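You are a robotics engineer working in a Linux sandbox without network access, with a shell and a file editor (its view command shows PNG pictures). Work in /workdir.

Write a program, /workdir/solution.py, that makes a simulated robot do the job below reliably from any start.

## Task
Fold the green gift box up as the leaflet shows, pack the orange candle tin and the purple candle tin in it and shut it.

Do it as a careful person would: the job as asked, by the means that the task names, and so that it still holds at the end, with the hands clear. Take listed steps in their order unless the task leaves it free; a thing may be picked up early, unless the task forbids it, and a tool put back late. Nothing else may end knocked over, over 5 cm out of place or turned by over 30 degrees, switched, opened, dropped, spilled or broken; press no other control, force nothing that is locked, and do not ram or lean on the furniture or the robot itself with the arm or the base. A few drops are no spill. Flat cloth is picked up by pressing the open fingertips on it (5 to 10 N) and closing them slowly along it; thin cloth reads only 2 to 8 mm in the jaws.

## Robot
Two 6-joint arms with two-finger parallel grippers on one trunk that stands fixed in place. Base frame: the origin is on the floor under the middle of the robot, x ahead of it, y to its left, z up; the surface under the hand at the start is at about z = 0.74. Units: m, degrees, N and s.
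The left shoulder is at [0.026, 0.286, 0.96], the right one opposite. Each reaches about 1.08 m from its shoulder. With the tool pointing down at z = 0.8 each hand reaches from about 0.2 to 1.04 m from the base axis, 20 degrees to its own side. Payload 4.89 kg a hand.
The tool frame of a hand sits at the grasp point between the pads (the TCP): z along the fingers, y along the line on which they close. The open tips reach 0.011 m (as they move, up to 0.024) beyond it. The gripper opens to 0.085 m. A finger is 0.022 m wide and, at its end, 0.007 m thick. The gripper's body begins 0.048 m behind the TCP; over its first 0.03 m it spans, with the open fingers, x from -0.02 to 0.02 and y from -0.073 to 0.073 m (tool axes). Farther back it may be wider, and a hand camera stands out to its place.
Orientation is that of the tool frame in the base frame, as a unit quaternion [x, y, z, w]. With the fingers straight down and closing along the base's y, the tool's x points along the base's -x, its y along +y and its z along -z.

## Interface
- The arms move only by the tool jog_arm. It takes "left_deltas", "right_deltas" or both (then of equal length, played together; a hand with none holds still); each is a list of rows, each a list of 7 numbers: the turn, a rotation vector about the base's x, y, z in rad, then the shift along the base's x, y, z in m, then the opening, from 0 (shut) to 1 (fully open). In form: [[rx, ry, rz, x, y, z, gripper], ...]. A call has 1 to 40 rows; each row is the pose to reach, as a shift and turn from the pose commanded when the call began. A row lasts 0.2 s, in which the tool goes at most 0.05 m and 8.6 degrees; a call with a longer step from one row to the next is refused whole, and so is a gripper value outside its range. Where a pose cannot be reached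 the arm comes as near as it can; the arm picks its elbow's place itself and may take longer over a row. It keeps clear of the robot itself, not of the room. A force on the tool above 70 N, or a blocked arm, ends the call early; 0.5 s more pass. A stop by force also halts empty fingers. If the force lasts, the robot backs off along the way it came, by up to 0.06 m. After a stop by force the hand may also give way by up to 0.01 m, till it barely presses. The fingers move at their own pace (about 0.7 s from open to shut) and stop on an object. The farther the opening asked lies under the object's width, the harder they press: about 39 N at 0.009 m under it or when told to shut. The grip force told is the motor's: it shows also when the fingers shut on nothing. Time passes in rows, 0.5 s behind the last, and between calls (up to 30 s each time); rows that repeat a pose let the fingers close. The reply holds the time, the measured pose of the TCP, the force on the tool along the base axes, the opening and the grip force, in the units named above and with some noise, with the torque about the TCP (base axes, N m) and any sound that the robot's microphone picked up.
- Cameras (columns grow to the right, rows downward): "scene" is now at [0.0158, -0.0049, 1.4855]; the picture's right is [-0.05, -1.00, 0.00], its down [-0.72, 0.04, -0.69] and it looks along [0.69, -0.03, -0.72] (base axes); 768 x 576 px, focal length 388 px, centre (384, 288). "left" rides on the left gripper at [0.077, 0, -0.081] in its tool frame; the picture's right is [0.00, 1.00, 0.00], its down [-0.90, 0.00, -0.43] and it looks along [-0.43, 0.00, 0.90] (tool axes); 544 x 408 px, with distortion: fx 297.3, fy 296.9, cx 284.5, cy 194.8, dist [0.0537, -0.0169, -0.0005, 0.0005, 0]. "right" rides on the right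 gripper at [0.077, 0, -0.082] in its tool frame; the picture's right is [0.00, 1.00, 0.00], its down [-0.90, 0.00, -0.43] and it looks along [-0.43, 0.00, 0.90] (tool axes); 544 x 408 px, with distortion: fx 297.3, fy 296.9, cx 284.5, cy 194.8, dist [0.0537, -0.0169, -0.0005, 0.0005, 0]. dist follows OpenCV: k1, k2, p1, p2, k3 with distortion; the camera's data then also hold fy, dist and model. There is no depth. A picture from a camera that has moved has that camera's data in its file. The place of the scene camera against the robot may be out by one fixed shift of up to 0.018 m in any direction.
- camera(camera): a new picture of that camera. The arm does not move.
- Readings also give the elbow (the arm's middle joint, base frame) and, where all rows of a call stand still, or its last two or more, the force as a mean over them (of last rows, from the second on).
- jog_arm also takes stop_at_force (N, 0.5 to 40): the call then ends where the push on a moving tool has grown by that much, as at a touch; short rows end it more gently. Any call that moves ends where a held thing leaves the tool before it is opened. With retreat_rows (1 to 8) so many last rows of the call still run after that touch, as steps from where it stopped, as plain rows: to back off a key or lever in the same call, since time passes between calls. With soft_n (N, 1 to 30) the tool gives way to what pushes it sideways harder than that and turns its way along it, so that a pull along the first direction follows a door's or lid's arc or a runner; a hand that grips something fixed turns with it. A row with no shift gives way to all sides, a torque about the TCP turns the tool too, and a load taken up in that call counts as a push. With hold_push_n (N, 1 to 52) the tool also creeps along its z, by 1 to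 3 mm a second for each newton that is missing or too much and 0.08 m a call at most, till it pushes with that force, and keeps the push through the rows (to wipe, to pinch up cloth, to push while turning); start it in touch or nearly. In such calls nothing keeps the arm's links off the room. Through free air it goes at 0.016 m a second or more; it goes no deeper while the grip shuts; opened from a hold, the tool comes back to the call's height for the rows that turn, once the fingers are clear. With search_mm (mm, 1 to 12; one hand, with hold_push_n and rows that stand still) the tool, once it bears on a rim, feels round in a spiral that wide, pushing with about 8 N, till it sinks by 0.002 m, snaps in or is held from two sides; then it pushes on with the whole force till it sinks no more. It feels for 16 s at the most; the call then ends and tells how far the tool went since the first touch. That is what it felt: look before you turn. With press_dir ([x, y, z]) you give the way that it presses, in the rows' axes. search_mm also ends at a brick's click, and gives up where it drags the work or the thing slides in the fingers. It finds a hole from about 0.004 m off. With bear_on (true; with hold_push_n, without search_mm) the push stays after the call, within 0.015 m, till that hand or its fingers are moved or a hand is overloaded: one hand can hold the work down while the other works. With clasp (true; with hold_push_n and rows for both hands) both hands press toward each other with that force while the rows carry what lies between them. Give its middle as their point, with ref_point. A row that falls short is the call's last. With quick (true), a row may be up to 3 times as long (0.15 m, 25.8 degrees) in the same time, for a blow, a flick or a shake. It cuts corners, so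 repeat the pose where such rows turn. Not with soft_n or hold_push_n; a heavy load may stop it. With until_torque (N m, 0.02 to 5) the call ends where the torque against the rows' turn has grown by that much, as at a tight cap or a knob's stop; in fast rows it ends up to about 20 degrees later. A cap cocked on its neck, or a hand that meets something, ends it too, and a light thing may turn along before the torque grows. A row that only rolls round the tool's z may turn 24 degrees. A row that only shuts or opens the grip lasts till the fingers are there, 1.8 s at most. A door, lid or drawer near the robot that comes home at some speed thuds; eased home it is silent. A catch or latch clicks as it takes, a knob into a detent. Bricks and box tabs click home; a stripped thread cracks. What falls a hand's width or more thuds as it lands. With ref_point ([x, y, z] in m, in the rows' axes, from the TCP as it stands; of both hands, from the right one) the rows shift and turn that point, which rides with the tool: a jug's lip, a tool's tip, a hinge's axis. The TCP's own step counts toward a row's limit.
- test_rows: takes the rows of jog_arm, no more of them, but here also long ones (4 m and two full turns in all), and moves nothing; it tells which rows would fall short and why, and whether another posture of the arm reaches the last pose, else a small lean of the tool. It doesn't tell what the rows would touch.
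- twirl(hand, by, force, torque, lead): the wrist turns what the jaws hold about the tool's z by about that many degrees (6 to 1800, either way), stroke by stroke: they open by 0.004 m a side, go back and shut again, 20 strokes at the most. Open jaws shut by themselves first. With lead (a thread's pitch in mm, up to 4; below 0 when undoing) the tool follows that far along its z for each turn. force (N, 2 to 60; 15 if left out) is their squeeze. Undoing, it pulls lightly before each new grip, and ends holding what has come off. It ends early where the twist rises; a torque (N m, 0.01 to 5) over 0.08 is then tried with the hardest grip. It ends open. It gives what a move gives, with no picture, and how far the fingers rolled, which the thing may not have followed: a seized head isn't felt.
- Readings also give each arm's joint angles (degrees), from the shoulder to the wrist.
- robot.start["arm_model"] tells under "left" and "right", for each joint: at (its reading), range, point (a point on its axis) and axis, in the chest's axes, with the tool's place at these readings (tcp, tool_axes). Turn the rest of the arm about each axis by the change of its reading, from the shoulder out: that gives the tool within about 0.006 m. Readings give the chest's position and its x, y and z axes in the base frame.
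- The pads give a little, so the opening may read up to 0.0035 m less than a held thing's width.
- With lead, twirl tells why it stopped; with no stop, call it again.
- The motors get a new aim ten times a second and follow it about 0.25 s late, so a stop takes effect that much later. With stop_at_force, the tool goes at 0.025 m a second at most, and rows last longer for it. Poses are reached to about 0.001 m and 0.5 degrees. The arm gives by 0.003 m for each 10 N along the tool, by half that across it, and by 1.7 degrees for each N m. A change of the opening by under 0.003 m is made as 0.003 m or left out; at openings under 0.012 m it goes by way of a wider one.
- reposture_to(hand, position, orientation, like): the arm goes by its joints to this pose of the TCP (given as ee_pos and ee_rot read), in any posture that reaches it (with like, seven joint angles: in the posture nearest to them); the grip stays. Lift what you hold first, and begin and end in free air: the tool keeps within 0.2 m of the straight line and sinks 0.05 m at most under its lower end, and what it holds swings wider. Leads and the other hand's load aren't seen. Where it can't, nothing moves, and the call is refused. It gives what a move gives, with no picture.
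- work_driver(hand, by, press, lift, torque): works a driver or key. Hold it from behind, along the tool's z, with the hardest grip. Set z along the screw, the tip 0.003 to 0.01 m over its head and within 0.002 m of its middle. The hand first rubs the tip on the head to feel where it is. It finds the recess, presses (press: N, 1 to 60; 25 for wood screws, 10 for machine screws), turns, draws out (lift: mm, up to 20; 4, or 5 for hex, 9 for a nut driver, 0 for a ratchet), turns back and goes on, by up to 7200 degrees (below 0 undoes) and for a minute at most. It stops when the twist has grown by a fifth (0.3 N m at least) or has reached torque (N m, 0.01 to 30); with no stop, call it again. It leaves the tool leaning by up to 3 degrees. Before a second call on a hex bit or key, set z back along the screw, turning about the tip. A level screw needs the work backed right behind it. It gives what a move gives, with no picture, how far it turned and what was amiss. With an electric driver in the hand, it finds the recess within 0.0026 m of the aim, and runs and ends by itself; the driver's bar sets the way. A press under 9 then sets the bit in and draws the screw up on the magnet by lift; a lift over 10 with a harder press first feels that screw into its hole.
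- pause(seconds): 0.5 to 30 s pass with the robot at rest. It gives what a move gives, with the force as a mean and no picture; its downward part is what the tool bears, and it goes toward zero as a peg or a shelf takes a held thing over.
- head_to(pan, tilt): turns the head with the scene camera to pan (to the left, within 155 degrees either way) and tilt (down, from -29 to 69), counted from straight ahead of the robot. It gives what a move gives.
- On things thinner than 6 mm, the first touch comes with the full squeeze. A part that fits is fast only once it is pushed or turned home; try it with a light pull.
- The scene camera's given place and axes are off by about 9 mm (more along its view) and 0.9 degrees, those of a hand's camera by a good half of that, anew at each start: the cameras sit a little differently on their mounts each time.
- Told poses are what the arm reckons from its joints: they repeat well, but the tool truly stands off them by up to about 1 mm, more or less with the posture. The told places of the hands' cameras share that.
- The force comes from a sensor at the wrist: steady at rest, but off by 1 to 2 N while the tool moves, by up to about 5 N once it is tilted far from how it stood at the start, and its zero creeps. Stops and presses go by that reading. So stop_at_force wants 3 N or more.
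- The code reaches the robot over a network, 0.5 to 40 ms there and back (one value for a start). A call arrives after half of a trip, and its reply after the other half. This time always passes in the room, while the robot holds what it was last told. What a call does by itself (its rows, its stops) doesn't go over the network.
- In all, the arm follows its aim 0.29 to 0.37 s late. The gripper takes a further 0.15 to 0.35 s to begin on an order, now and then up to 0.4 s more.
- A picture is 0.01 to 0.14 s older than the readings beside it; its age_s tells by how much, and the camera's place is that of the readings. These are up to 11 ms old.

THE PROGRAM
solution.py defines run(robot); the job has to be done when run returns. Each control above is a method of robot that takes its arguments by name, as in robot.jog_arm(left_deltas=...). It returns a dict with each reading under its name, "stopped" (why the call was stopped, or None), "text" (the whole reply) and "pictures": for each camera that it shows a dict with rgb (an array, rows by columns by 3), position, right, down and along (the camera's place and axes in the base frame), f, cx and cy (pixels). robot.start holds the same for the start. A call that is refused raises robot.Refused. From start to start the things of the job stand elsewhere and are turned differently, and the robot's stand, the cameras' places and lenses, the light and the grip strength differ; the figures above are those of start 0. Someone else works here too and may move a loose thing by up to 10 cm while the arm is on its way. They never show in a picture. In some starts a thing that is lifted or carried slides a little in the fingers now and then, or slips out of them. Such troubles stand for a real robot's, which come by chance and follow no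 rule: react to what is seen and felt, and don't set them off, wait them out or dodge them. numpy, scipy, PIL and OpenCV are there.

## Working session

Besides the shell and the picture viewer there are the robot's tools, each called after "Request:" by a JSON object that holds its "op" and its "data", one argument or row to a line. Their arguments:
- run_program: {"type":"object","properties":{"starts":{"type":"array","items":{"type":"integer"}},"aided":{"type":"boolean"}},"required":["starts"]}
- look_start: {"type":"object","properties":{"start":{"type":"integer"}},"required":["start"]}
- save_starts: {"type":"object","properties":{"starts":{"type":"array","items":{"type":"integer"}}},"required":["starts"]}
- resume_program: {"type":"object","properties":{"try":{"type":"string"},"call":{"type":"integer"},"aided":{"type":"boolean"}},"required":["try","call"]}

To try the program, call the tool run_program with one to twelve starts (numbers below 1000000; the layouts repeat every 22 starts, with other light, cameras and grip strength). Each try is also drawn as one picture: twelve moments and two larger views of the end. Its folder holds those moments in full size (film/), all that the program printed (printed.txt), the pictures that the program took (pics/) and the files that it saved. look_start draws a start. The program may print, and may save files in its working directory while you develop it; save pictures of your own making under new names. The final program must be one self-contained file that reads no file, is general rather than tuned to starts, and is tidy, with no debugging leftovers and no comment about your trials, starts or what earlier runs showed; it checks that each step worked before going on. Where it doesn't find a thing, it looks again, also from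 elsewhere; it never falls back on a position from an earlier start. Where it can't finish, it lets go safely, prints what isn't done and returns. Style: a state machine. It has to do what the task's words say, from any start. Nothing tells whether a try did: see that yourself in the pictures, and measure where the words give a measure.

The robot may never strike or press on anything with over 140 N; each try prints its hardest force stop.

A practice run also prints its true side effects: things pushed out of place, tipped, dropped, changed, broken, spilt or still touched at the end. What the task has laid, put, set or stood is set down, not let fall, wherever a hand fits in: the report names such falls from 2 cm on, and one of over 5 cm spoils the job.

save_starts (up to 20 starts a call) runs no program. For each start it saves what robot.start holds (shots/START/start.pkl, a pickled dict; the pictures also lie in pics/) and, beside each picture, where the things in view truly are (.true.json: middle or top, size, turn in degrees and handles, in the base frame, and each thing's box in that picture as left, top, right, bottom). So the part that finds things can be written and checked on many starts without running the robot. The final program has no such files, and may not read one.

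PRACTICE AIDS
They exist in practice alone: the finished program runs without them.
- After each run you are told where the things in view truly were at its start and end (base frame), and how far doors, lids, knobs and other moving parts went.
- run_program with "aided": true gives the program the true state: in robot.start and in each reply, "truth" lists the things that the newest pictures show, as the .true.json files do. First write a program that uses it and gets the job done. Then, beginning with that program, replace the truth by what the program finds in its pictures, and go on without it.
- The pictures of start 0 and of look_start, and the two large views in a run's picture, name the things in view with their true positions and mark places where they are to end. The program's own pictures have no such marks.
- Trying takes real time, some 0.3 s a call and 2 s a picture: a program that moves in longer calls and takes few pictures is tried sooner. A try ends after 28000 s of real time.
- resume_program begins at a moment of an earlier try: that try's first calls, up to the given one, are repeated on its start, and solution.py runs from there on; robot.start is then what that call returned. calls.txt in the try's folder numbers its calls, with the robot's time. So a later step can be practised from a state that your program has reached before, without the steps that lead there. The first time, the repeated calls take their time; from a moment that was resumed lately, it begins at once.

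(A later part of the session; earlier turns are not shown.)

```bash
cd /workdir; python3 -c "
import pickle, json, glob
for i in range(0,40):
    th={}
    for f in sorted(glob.glob(f'shots/{i}/pics/*.true.json')):
        for t in json.load(open(f))['things']:
            th[(t['name'],tuple(t.get('centre',t.get('top'))))]=t
    o=[]
    for k,t in th.items():
        if t['name'] in('green gift box',): o.append((k[1],t['size'],t['yaw']))
        if t['name'] in('candle tin',): o.append(k[1][:2])
    print(i,o)
from PIL import Image
ims=[Image.open(f'shots/{i}/pics/000_scene.png').crop((84,100,724,440)) for i in range(12,24)]
W=Image.new('RGB',(640*3,340*4))
for i,m in enumerate(ims): W.paste(m,((i%3)*640,(i//3)*340))
W.save('pics/m1.png')
"

```

```text
0 [((0.752, -0.037, 0.741), [0.176, 0.108, 0.003], -53.0), (0.816, 0.269), (0.738, -0.296)]
1 [((0.75, 0.085, 0.741), [0.176, 0.108, 0.003], -76.0), (0.807, 0.356), (0.661, -0.201)]
2 [((0.822, 0.108, 0.741), [0.176, 0.108, 0.003], 41.0), (0.776, 0.449), (0.706, -0.179)]
3 [((0.758, 0.173, 0.741), [0.176, 0.108, 0.003], -108.0), (0.741, 0.489), (0.892, -0.168)]
4 [((0.767, -0.001, 0.741), [0.176, 0.108, 0.003], -67.0), (0.948, 0.247), (0.82, -0.33)]
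5 [((0.754, -0.139, 0.741), [0.176, 0.108, 0.003], -66.0), (0.773, 0.304), (0.984, -0.43)]
6 [((0.715, 0.026, 0.741), [0.176, 0.108, 0.003], -71.0), (0.765, 0.252), (0.813, -0.293)]
7 [((0.754, -0.033, 0.741), [0.176, 0.108, 0.003], -95.0), (0.741, 0.274), (0.908, -0.251)]
8 [((0.739, 0.098, 0.741), [0.176, 0.108, 0.003], -103.0), (0.82, 0.366), (0.905, -0.12)]
9 [((0.762, 0.076, 0.741), [0.176, 0.108, 0.003], -57.0), (0.976, 0.407), (0.968, -0.136)]
10 [((0.75, -0.037, 0.741), [0.176, 0.108, 0.003], -88.0), (0.921, 0.158), (0.765, -0.329)]
11 [((0.769, 0.164, 0.741), [0.176, 0.108, 0.003], -83.0), (0.852, 0.546), (0.982, -0.011)]
12 [((0.766, -0.019, 0.741), [0.176, 0.108, 0.003], -82.0), (0.929, 0.226), (0.708, -0.274)]
13 [((0.75, -0.039, 0.741), [0.176, 0.108, 0.003], -69.0), (0.781, 0.218), (1.015, -0.314)]
14 [((0.755, 0.064, 0.741), [0.176, 0.108, 0.003], -82.0), (0.716, 0.379), (0.816, -0.259)]
15 [((0.763, 0.019, 0.741), [0.176, 0.108, 0.003], -59.0), (0.698, 0.341), (0.78, -0.218)]
16 [((0.853, -0.036, 0.741), [0.176, 0.108, 0.003], 56.0), (0.839, 0.292), (0.727, -0.345)]
17 [((0.744, -0.087, 0.741), [0.176, 0.108, 0.003], -118.0), (0.748, 0.312), (0.883, -0.348)]
18 [((0.74, 0.087, 0.741), [0.176, 0.108, 0.003], -88.0), (0.872, 0.237), (0.713, -0.228)]
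19 [((0.773, -0.051, 0.741), [0.176, 0.108, 0.003], -57.0), (0.73, 0.323), (0.736, -0.313)]
20 [((0.782, -0.012, 0.741), [0.176, 0.108, 0.003], -49.0), (0.751, 0.232), (0.675, -0.253)]
21 [((0.778, 0.124, 0.741), [0.176, 0.108, 0.003], -136.0), (0.802, 0.416), (0.748, -0.229)]
22 [((0.752, -0.037, 0.741), [0.176, 0.108, 0.003], -53.0), (0.816, 0.269), (0.738, -0.296)]
23 [((0.75, 0.085, 0.741), [0.176, 0.108, 0.003], -76.0), (0.807, 0.356), (0.661, -0.201)]
24 [((0.822, 0.108, 0.741), [0.176, 0.108, 0.003], 41.0), (0.776, 0.449), (0.706, -0.179)]
25 [((0.758, 0.173, 0.741), [0.176, 0.108, 0.003], -108.0), (0.741, 0.489), (0.892, -0.168)]
26 [((0.767, -0.001, 0.741), [0.176, 0.108, 0.003], -67.0), (0.948, 0.247), (0.82, -0.33)]
27 [((0.754, -0.139, 0.741), [0.176, 0.108, 0.003], -66.0), (0.773, 0.304), (0.984, -0.43)]
28 [((0.715, 0.026, 0.741), [0.176, 0.108, 0.003], -71.0), (0.765, 0.252), (0.813, -0.293)]
29 [((0.754, -0.033, 0.741), [0.176, 0.108, 0.003], -95.0), (0.741, 0.274), (0.908, -0.251)]
30 [((0.739, 0.098, 0.741), [0.176, 0.108, 0.003], -103.0), (0.82, 0.366), (0.905, -0.12)]
31 [((0.762, 0.076, 0.741), [0.176, 0.108, 0.003], -57.0), (0.976, 0.407), (0.968, -0.136)]
32 [((0.75, -0.037, 0.741), [0.176, 0.108, 0.003], -88.0), (0.921, 0.158), (0.765, -0.329)]
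33 [((0.769, 0.164, 0.741), [0.176, 0.108, 0.003], -83.0), (0.852, 0.546), (0.982, -0.011)]
34 [((0.766, -0.019, 0.741), [0.176, 0.108, 0.003], -82.0), (0.929, 0.226), (0.708, -0.274)]
35 [((0.75, -0.039, 0.741), [0.176, 0.108, 0.003], -69.0), (0.781, 0.218), (1.015, -0.314)]
36 [((0.755, 0.064, 0.741), [0.176, 0.108, 0.003], -82.0), (0.716, 0.379), (0.816, -0.259)]
37 [((0.763, 0.019, 0.741), [0.176, 0.108, 0.003], -59.0), (0.698, 0.341), (0.78, -0.218)]
38 [((0.853, -0.036, 0.741), [0.176, 0.108, 0.003], 56.0), (0.839, 0.292), (0.727, -0.345)]
39 [((0.744, -0.087, 0.741), [0.176, 0.108, 0.003], -118.0), (0.748, 0.312), (0.883, -0.348)]
```

View /workdir/pics/m1.png

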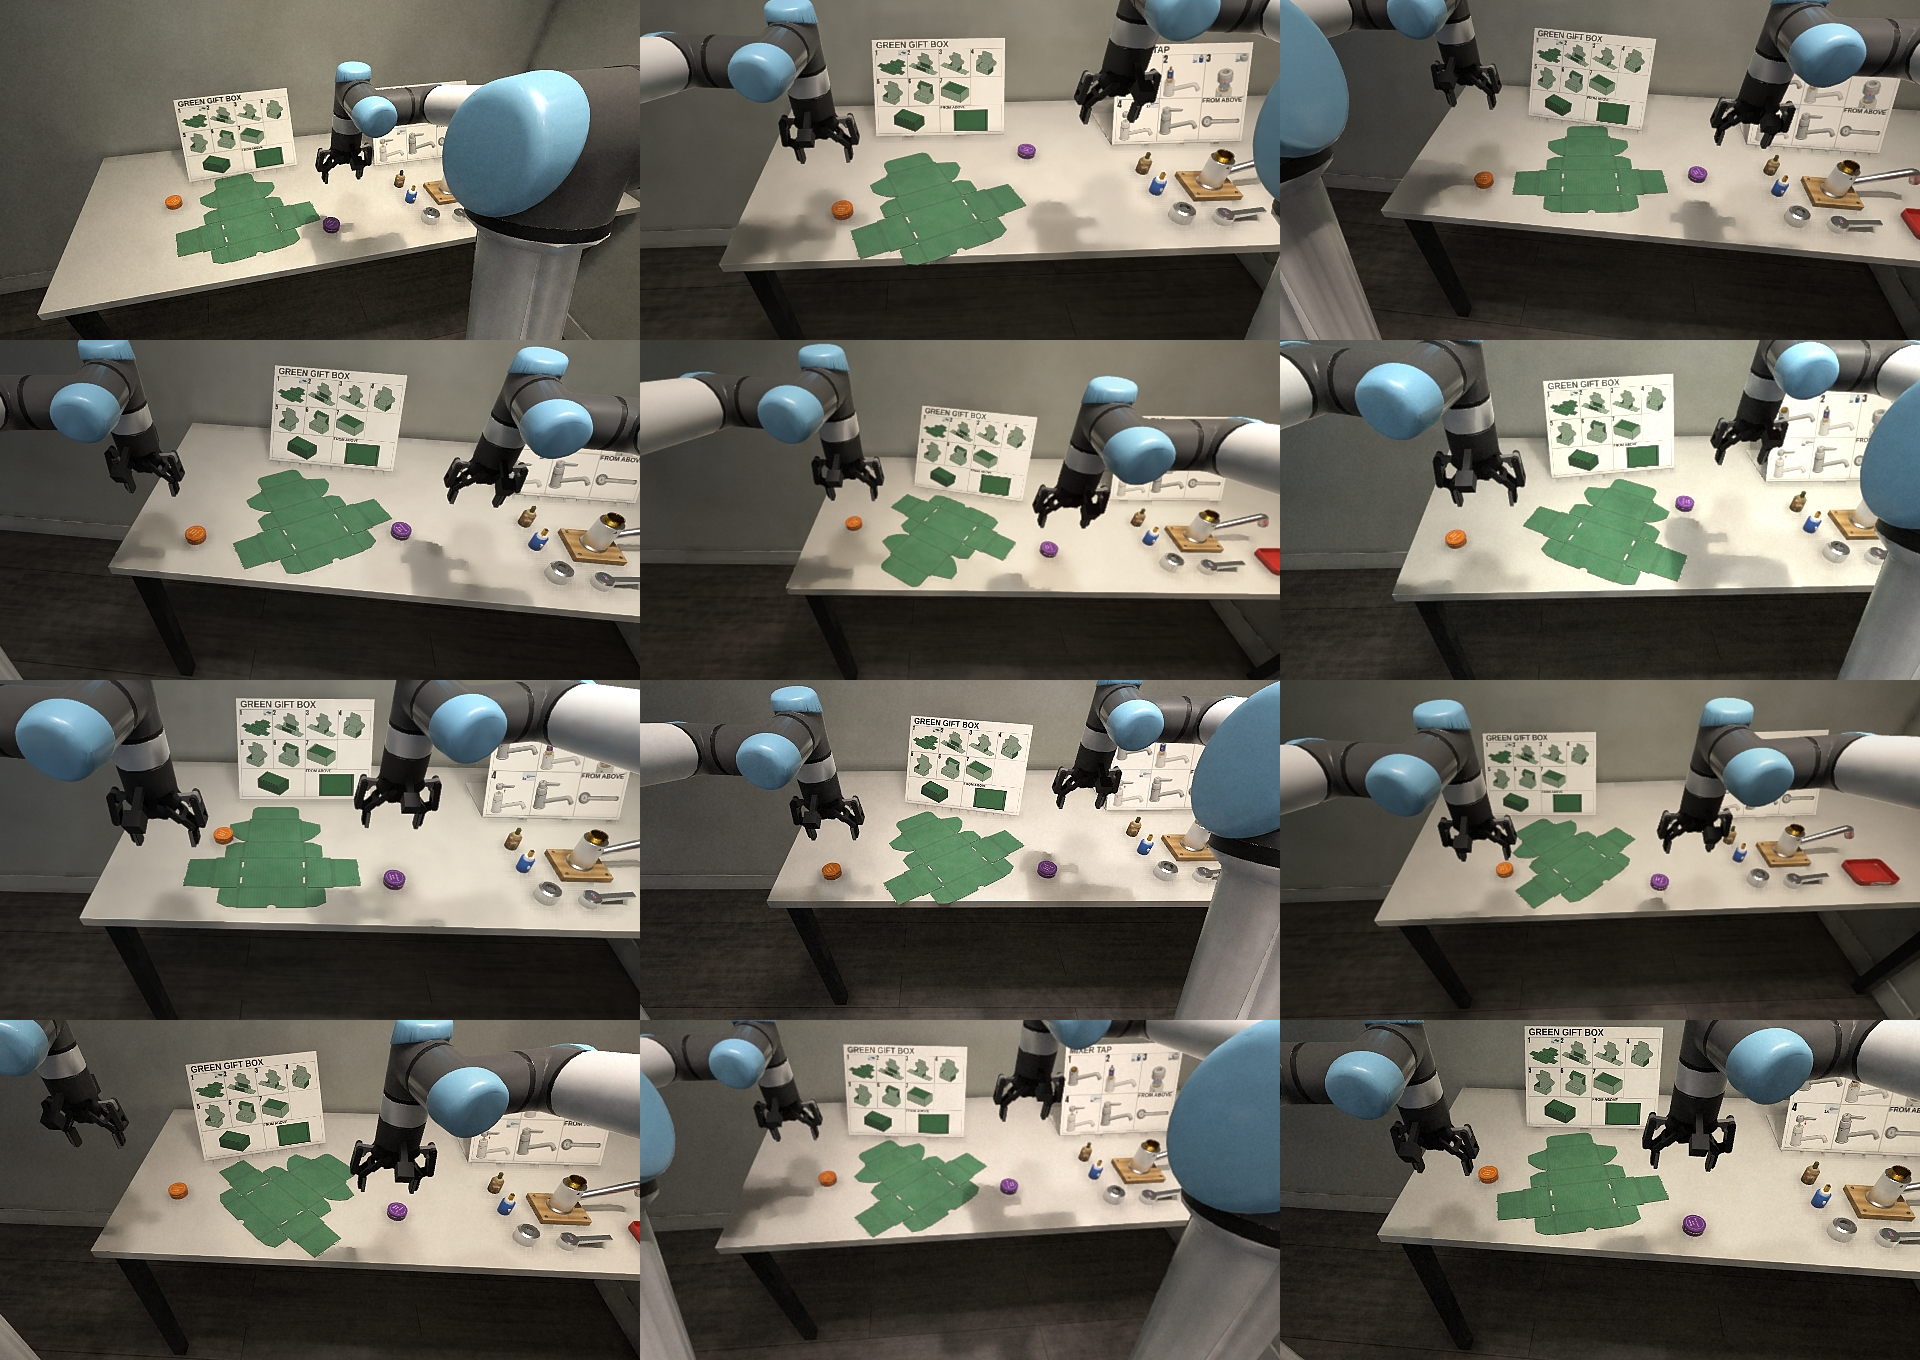

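```bash
mkdir -p /workdir/dev && cd /workdir && cat > dev/lib0.py <<'EOF'
import numpy as np, cv2, json, pickle
from scipy.spatial.transform import Rotation as Rot, Slerp
np.set_printoptions(precision=4, suppress=True, linewidth=200)
def unit(v):
    v=np.asarray(v,float); return v/np.linalg.norm(v)
def frame(z,y):
    z=unit(z); y=np.asarray(y,float); y=unit(y-z*(y@z)); return np.column_stack([np.cross(y,z),y,z])
class Bot:
    def __init__(s,robot):
        s.r=robot; s.last=robot.start; s.cmd={}; s.g={}
        for h in('left','right'):
            s.cmd[h]=s.pose(h); s.g[h]=min(1,s.last[h+'_grip_width']/0.085)
    def pose(s,h):
        return np.array(s.last[h+'_ee_pos']),Rot.from_quat(s.last[h+'_ee_rot']).as_matrix()
    def path(s,h,wps,step=0.04,rstep=8):
        p0,R0=s.cmd[h]; g0=s.g[h]; out=[]
        for w in wps:
            p,R=np.array(w[0],float),(R0 if w[1] is None else w[1]); g=w[2] if len(w)>2 else g0
            rv=Rot.from_matrix(R@R0.T).as_rotvec()
            n=max(1,int(np.ceil(max(np.linalg.norm(p-p0)/step,np.degrees(np.linalg.norm(rv))/rstep))))
            for i in range(1,n+1):
                t=i/n; out.append((p0+(p-p0)*t,Rot.from_rotvec(rv*t).as_matrix()@R0,g))
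            p0,R0,g0=p,R,g
        return out
    def play(s,paths,**kw):
        n=max(len(v) for v in paths.values())
        paths={h:v+[v[-1]]*(n-len(v)) for h,v in paths.items()}
        for a in range(0,n,40):
            args={}
            for h,v in paths.items():
                p0,R0=s.cmd[h]
                args[h+'_deltas']=[[*map(float,Rot.from_matrix(R@R0.T).as_rotvec()),*map(float,p-p0),float(g)] for p,R,g in v[a:a+40]]
            s.last=s.r.jog_arm(**args,**kw)
            for h,v in paths.items():
                e=v[a:a+40][-1]; s.cmd[h]=(e[0],e[1]); s.g[h]=e[2]
            if s.last['stopped'] or 'hold_push_n' in kw:
                for h in paths: s.cmd[h]=s.pose(h)
            if s.last['stopped']:
                print('STOPPED',s.last['stopped']); break
        return s.last
    def go(s,h,wps,step=0.04,rstep=8,**kw):
        return s.play({h:s.path(h,wps,step,rstep)},**kw)
    def cam(s,c):
        r=s.r.camera(camera=c); s.truth=r.get('truth'); return r['pictures'][c]
EOF
cat > dev/e1.py <<'EOF'
def run(robot):
    b=Bot(robot)
    print(robot.start.keys())
    print(robot.start.get('truth'))
    D=frame([0,0,-1],[0,1,0])
    r=b.go('right',[([0.6,-0.45,1.1],D)])
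    print(r['text']); print(r.keys(), r['pictures'].keys())
    # leaflet close
    for (x,y,z) in [(0.86,0.0,0.90),(0.93,0.06,0.90),(0.93,-0.06,0.90)]:
        R=frame([np.sin(np.radians(40)),0,-np.cos(np.radians(40))],[0,1,0])
        r=b.go('left',[([x,y,z],R)])
        print(r['text'])
        b.cam('left')
    R=frame([-np.sin(np.radians(25)),0,-np.cos(np.radians(25))],[0,1,0])
    for (x,y,z) in [(0.80,0.0,1.0),(0.68,0.08,0.85),(0.76,-0.1,0.85),(0.88,0.08,0.85)]:
        r=b.go('left',[([x,y,z],R)])
        print(r['text'])
        b.cam('left')
    print(b.truth)
EOF
cat dev/lib0.py dev/e1.py > solution.py
```

```text
(no output)
```

Request:
{"op": "run_program", "data": {
  "starts": [0],
  "aided": true
}}

```text
start 0: the program ran to its end; ended at 14 s after 15 calls; force stops 0; side effects: none; picture: runs/003_start0/film.png
truly, at the start (base frame, m): green gift box middle [0.752, -0.037, 0.741], turned -53.0 degrees; candle tin middle [0.816, 0.269, 0.751], turned -140.0 degrees; green gift box inside top [0.755, -0.035, 0.743], turned -53.0 degrees; candle tin middle [0.738, -0.296, 0.751], turned -2.0 degrees; green gift box left inner wall middle [0.635, 0.119, 0.741], turned to 0.0 degrees (shut 90.0, open 0.0); green gift box left wall top middle [0.656, 0.09, 0.741], turned to 0.0 degrees (shut 90.0, open 0.0); green gift box left outer wall middle [0.679, 0.061, 0.741], turned to -0.0 degrees (shut 90.0, open 0.0); green gift box left front ear middle [0.617, -0.001, 0.741], turned to -0.0 degrees (shut 90.0, open 0.0); green gift box left back ear middle [0.755, 0.102, 0.741], turned to 0.0 degrees (shut 90.0, open 0.0); dome nut middle [0.675, -0.605, 0.758], turned -90.0 degrees; new cartridge middle [0.773, -0.585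, 0.774], turned -90.0 degrees; green gift box right front ear middle [0.748, -0.176, 0.741], turned to -0.0 degrees (shut 90.0, open 0.0); green gift box front wall middle [0.682, -0.089, 0.741], turned to 0.0 degrees (shut 90.0, open 0.0); green gift box left lid wing middle [0.83, 0.148, 0.741], turned to 0.0 degrees (shut 90.0, open 0.0); furred cartridge middle [0.863, -0.585, 0.774], turned -90.0 degrees; green gift box right inner wall middle [0.868, -0.193, 0.741], turned to 0.0 degrees (shut 90.0, open 0.0)
truly, at the end (base frame, m): green gift box middle [0.752, -0.037, 0.741], turned -53.0 degrees; candle tin middle [0.816, 0.269, 0.751], turned -140.0 degrees; green gift box inside top [0.755, -0.035, 0.743], turned -53.0 degrees; candle tin middle [0.738, -0.296, 0.751], turned -2.0 degrees; green gift box right lid wing middle [0.951, -0.015, 0.741], turned to 0.0 degrees (shut 90.0, open 0.0); green gift box lid middle [0.891, 0.067, 0.741], turned to -0.0 degrees (shut 90.0, open 0.0); green gift box back wall middle [0.822, 0.015, 0.741], turned to -0.0 degrees (shut 90.0, open 0.0); green gift box tuck flap middle [0.956, 0.116, 0.741], turned to -0.0 degrees (shut 90.0, open 0.0); green gift box right back ear middle [0.886, -0.073, 0.741], turned to 0.0 degrees (shut 90.0, open 0.0); green gift box left lid wing middle [0.83, 0.148, 0.741], turned to 0.0 degrees (shut 90.0, open 0.0); green gift box left back ear middle [0.755, 0.102, 0.741], turned to 0.0 degrees (shut 90.0, open 0.0); green gift box right outer wall middle [0.825, -0.135, 0.741], turned to -0.0 degrees (shut 90.0, open 0.0); leaflet middle [1.13, 0.009, 0.873], turned -96.0 degrees; green gift box right wall top middle [0.847, -0.164, 0.741], turned to 0.0 degrees (shut 90.0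, open 0.0); green gift box right inner wall middle [0.868, -0.193, 0.741], turned to 0.0 degrees (shut 90.0, open 0.0); green gift box left outer wall middle [0.679, 0.061, 0.741], turned to -0.0 degrees (shut 90.0, open 0.0)
truly, parts that move: green gift box left inner wall turns from 90 (shut) to 0 (open) degrees: 0 at the start, 0 to 0 on the way, 0 at the end; green gift box left wall top turns from 90 (shut) to 0 (open) degrees: 0 at the start, 0 to 0 on the way, 0 at the end; green gift box left outer wall turns from 90 (shut) to 0 (open) degrees: -0 at the start, -0 to -0 on the way, -0 at the end; green gift box left front ear turns from 90 (shut) to 0 (open) degrees: -0 at the start, -0 to -0 on the way, -0 at the end; green gift box left back ear turns from 90 (shut) to 0 (open) degrees: 0 at the start, 0 to 0 on the way, 0 at the end; green gift box right front ear turns from 90 (shut) to 0 (open) degrees: -0 at the start, -0 to -0 on the way, -0 at the end; green gift box front wall turns from 90 (shut) to 0 (open) degrees: 0 at the start, 0 to 0 on the way, 0 at the end; green gift box left lid wing turns from 90 (shut) to 0 (open) degrees: 0 at the start, 0 to 0 on the way, 0 at the end
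], 'yaw': -2.0, 'tilt': 0, 'foot_top_z': [0.74, 0.762]}, {'name': 'green gift box right lid wing', 'centre': [0.951, -0.015, 0.741], 'handles': [[0.974, -0.029, 0.741]], 'moves': 'turns', 'axis': [-0.8, -0.6, 0.0], 'pivot': [0.935, 0.004, 0.741], 'now': 0.0, 'shut_open': [90.0, 0.0]}, {'name': 'green gift box lid', 'centre': [0.891, 0.067, 0.741], 'moves': 'turns', 'axis': [0.6, -0.8, 0.0], 'pivot': [0.848, 0.035, 0.741], 'now': -0.0, 'shut_open': [90.0, 0.0]}, {'name': 'green gift box back wall', 'centre': [0.822, 0.015, 0.741], 'moves': 'turns', 'axis': [0.6, -0.8, 0.0], 'pivot': [0.795, -0.005, 0.741], 'now': -0.0, 'shut_open': [90.0, 0.0]}, {'name': 'green gift box tuck flap', 'centre': [0.956, 0.116, 0.741], 'handles': [[0.974, 0.129, 0.741]], 'moves': 'turns', 'axis': [0.6, -0.8, 0.0], 'pivot': [0.932, 0.098, 0.741], 'now': -0.0, 'shut_open': [90.0, 0.0]}, {'name': 'green gift box right back ear', 'centre': [0.886, -0.073, 0.741], 'handles': [[0.893, -0.09, 0.741]], 'moves': 'turns', 'axis': [-0.8, -0.6, 0.0], 'pivot': [0.873, -0.052, 0.741], 'now': 0.0, 'shut_open': [90.0, 0.0]}, {'name': 'green gift box left lid wing', 'centre': [0.83, 0.148, 0.741], 'handles': [[0.823, 0.174, 0.741]], 'moves': 'turns', 'axis': [0.8, 0.6, 0.0], 'pivot': [0.843, 0.127, 0.741], 'now': 0.0, 'shut_open': [90.0, 0.0]}, {'name': 'green gift box left back ear', 'centre': [0.755, 0.102, 0.741], 'handles': [[0.742, 0.114, 0.741]], 'moves': 'turns', 'axis': [0.8, 0.6, 0.0], 'pivot': [0.771, 0.084, 0.741], 'now': 0.0, 'shut_open': [90.0, 0.0]}, {'name': 'green gift box right outer wall', 'centre': [0.825, -0.135, 0.741], 'moves': 'turns', 'axis': [-0.8, -0.6, 0.0], 'pivot': [0.804, -0.108, 0.741], 'now': -0.0, 'shut_open': [90.0, 0.0]}, {'name': 'leaflet', 'centre': [1.13, 0.009, 0.873], 'size':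 [0.42, 0.193, 0.265], 'yaw': -96.0, 'tilt': 0, 'foot_top_z': [0.74, 1.005]}, {'name': 'green gift box right wall top', 'centre': [0.847, -0.164, 0.741], 'moves': 'turns', 'axis': [-0.8, -0.6, 0.0], 'pivot': [0.844, -0.162, 0.741], 'now': 0.0, 'shut_open': [90.0, 0.0]}, {'name': 'green gift box right inner wall', 'centre': [0.868, -0.193, 0.741], 'handles': [[0.883, -0.214, 0.741]], 'moves': 'turns', 'axis': [-0.8, -0.6, 0.0], 'pivot': [0.849, -0.167, 0.741], 'now': 0.0, 'shut_open': [90.0, 0.0]}, {'name': 'green gift box left outer wall', 'centre': [0.679, 0.061, 0.741], 'moves': 'turns', 'axis': [0.8, 0.6, 0.0], 'pivot': [0.699, 0.034, 0.741], 'now': -0.0, 'shut_open': [90.0, 0.0]}]
```

```bash
cd /workdir; ls -R runs | head -60; cat runs/003_start0/calls.txt; sed -n '3,60p' runs/003_start0/printed.txt | cut -c1-400; sed -n 1p runs/003_start0/printed.txt
```

```text
runs:
003_start0

runs/003_start0:
calls.txt
film
film.png
pics
printed.txt
solution.py

runs/003_start0/film:
00_0s.png
01_0s.png
02_5s.png
03_5s.png
04_5s.png
05_5s.png
06_11s.png
07_11s.png
08_11s.png
09_11s.png
10_14s.png
11_14s.png

runs/003_start0/pics:
000_left.json
000_left.png
000_right.json
000_right.png
000_scene.json
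000_scene.png
003_left.json
003_left.png
006_left.json
006_left.png
008_left.json
008_left.png
010_left.json
010_left.png
013_left.json
013_left.png
015_left.json
015_left.png
017_left.json
017_left.png
1 1.3 s jog_arm
2 4.0 s jog_arm
3 4.0 s camera
4 5.3 s jog_arm
5 5.3 s camera
6 6.6 s jog_arm
7 6.6 s camera
8 8.5 s jog_arm
9 8.6 s camera
10 10.6 s jog_arm
11 10.6 s camera
12 12.3 s jog_arm
13 12.3 s camera
14 14.2 s jog_arm
15 14.2 s camera
time_s: 1.3
left_ee_pos: [0.5369, 0.1608, 1.057]
left_ee_rot: [0.0, 1.0, -0.001, 0.0]
left_wrist_force: [0.7, 0.5, -0.5]
left_ft_torque: [-0.08, 0.09, -0.02]
left_grip_width: 0.0852
left_gripper_force: 0.1
left_joint angles: [14.2, 5.8, 0.0, 96.6, 102.4, 90.0, 14.2]
left_elbow: [0.1, 0.4028, 1.3831]
right_ee_pos: [0.6, -0.4501, 1.1002]
right_ee_rot: [0.001, 1.0, 0.0, 0.002]
right_wrist_force: [-0.1, -0.1, -0.2]
right_ft_torque: [0.01, 0.0, -0.01]
right_grip_width: 0.0852
right_gripper_force: 0.0
right_joint angles: [-17.6, 4.5, 0.0, 91.6, 96.3, 89.9, -17.5]
right_elbow: [0.094, -0.4231, 1.3839]
right joints allow a turn about the tool's z of: [190.0, -150.0]
chest position: [-0.0, 0.0, 0.9599]
chest axes: [[1.0, -0.0001, 0.0], [0.0001, 1.0, 0.0], [0.0, 0.0, 1.0]]
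head pan, tilt: [-2.8, 46.0]
dict_keys(['stopped', 'text', 'time_s', 'left_ee_pos', 'left_ee_rot', 'left_wrist_force', 'left_ft_torque', 'left_grip_width', 'left_gripper_force', 'left_joint angles', 'left_elbow', 'right_ee_pos', 'right_ee_rot', 'right_wrist_force', 'right_ft_torque', 'right_grip_width', 'right_gripper_force', 'right_joint angles', 'right_elbow', "right joints allow a turn about the tool's z of", 'chest positi
time_s: 4.0
left_ee_pos: [0.86, -0.0003, 0.9002]
left_ee_rot: [-0.001, 0.941, -0.002, 0.339]
left_wrist_force: [0.0, 0.4, 1.2]
left_ft_torque: [-0.09, 0.09, -0.04]
left_grip_width: 0.0852
left_gripper_force: 0.1
left_joint angles: [23.0, 52.5, 0.0, 66.9, 156.8, 104.3, 18.3]
left_elbow: [0.3681, 0.282, 1.219]
right_ee_pos: [0.6001, -0.4499, 1.1]
right_ee_rot: [0.001, 1.0, -0.001, 0.001]
right_wrist_force: [0.1, 0.1, 0.0]
right_ft_torque: [-0.01, 0.03, -0.01]
right_grip_width: 0.0852
right_gripper_force: 0.1
right_joint angles: [-17.5, 4.6, 0.0, 91.6, 96.3, 90.1, -17.4]
right_elbow: [0.094, -0.4231, 1.3839]
left joints allow a turn about the tool's z of: [190.0, -150.0]
chest position: [-0.0, -0.0001, 0.9599]
chest axes: [[1.0, -0.0001, 0.0], [0.0001, 1.0, 0.0001], [0.0, -0.0001, 1.0]]
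head pan, tilt: [-2.8, 46.0]
time_s: 5.3
left_ee_pos: [0.9299, 0.0603, 0.8996]
left_ee_rot: [-0.001, 0.94, -0.002, 0.342]
left_wrist_force: [-0.2, 0.8, 1.4]
left_ft_torque: [-0.11, 0.1, -0.08]
left_grip_width: 0.0852
left_gripper_force: 0.0
left_joint angles: [17.0, 57.0, 0.0, 58.5, 154.3, 100.7, 13.4]
left_elbow: [0.3988, 0.3091, 1.191]
right_ee_pos: [0.6003, -0.4496, 1.1001]
right_ee_rot: [0.001, 1.0, -0.001, 0.001]
right_wrist_force: [-0.1, 0.0, -0.1]
right_ft_torque: [0.01, 0.0, -0.01]
right_grip_width: 0.0852
right_gripper_force: 0.0
dict_keys(['stopped', 'text', 'time_s', 'left_ee_pos', 'left_ee_rot', 'left_wrist_force', 'left_ft_torque', 'left_grip_width', 'left_gripper_force', 'left_joint angles', 'left_elbow', 'right_ee_pos', 'right_ee_rot', 'right_wrist_force', 'right_ft_torque', 'right_grip_width', 'right_gripper_force', 'right_joint angles', 'right_elbow', 'chest position', 'chest axes', 'head pan, tilt', 'truth', 'pictures', 'arm_model'])
```

```bash
cd /workdir; cat > dev/mont.py <<'EOF'
import sys
from PIL import Image, ImageDraw
out=sys.argv[1]; cols=int(sys.argv[2]); sc=float(sys.argv[3]); fs=sys.argv[4:]
ims=[Image.open(f).convert('RGB') for f in fs]
ims=[m.resize((int(m.width*sc),int(m.height*sc)),Image.LANCZOS) for m in ims]
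w=max(m.width for m in ims); h=max(m.height for m in ims)
W=Image.new('RGB',(w*cols,h*((len(ims)+cols-1)//cols)))
for i,m in enumerate(ims):
    ImageDraw.Draw(m).text((4,4),fs[i].split('/')[-1],fill=(255,255,0)); W.paste(m,((i%cols)*w,(i//cols)*h))
W.save(out)
EOF
python3 - <<'EOF'
from PIL import Image
ims=[Image.open(f'runs/003_start0/pics/{n}_left.png').rotate(180).resize((1088,816),Image.LANCZOS) for n in('003','006','008')]
W=Image.new('RGB',(2176,1632))
for i,m in enumerate(ims): W.paste(m,((i%2)*1088,(i//2)*816))
W.save('pics/m1.png')
EOF
python3 dev/mont.py pics/m2.png 2 1.7 runs/003_start0/pics/01[0357]_left.png
```

```text
(no output)
```

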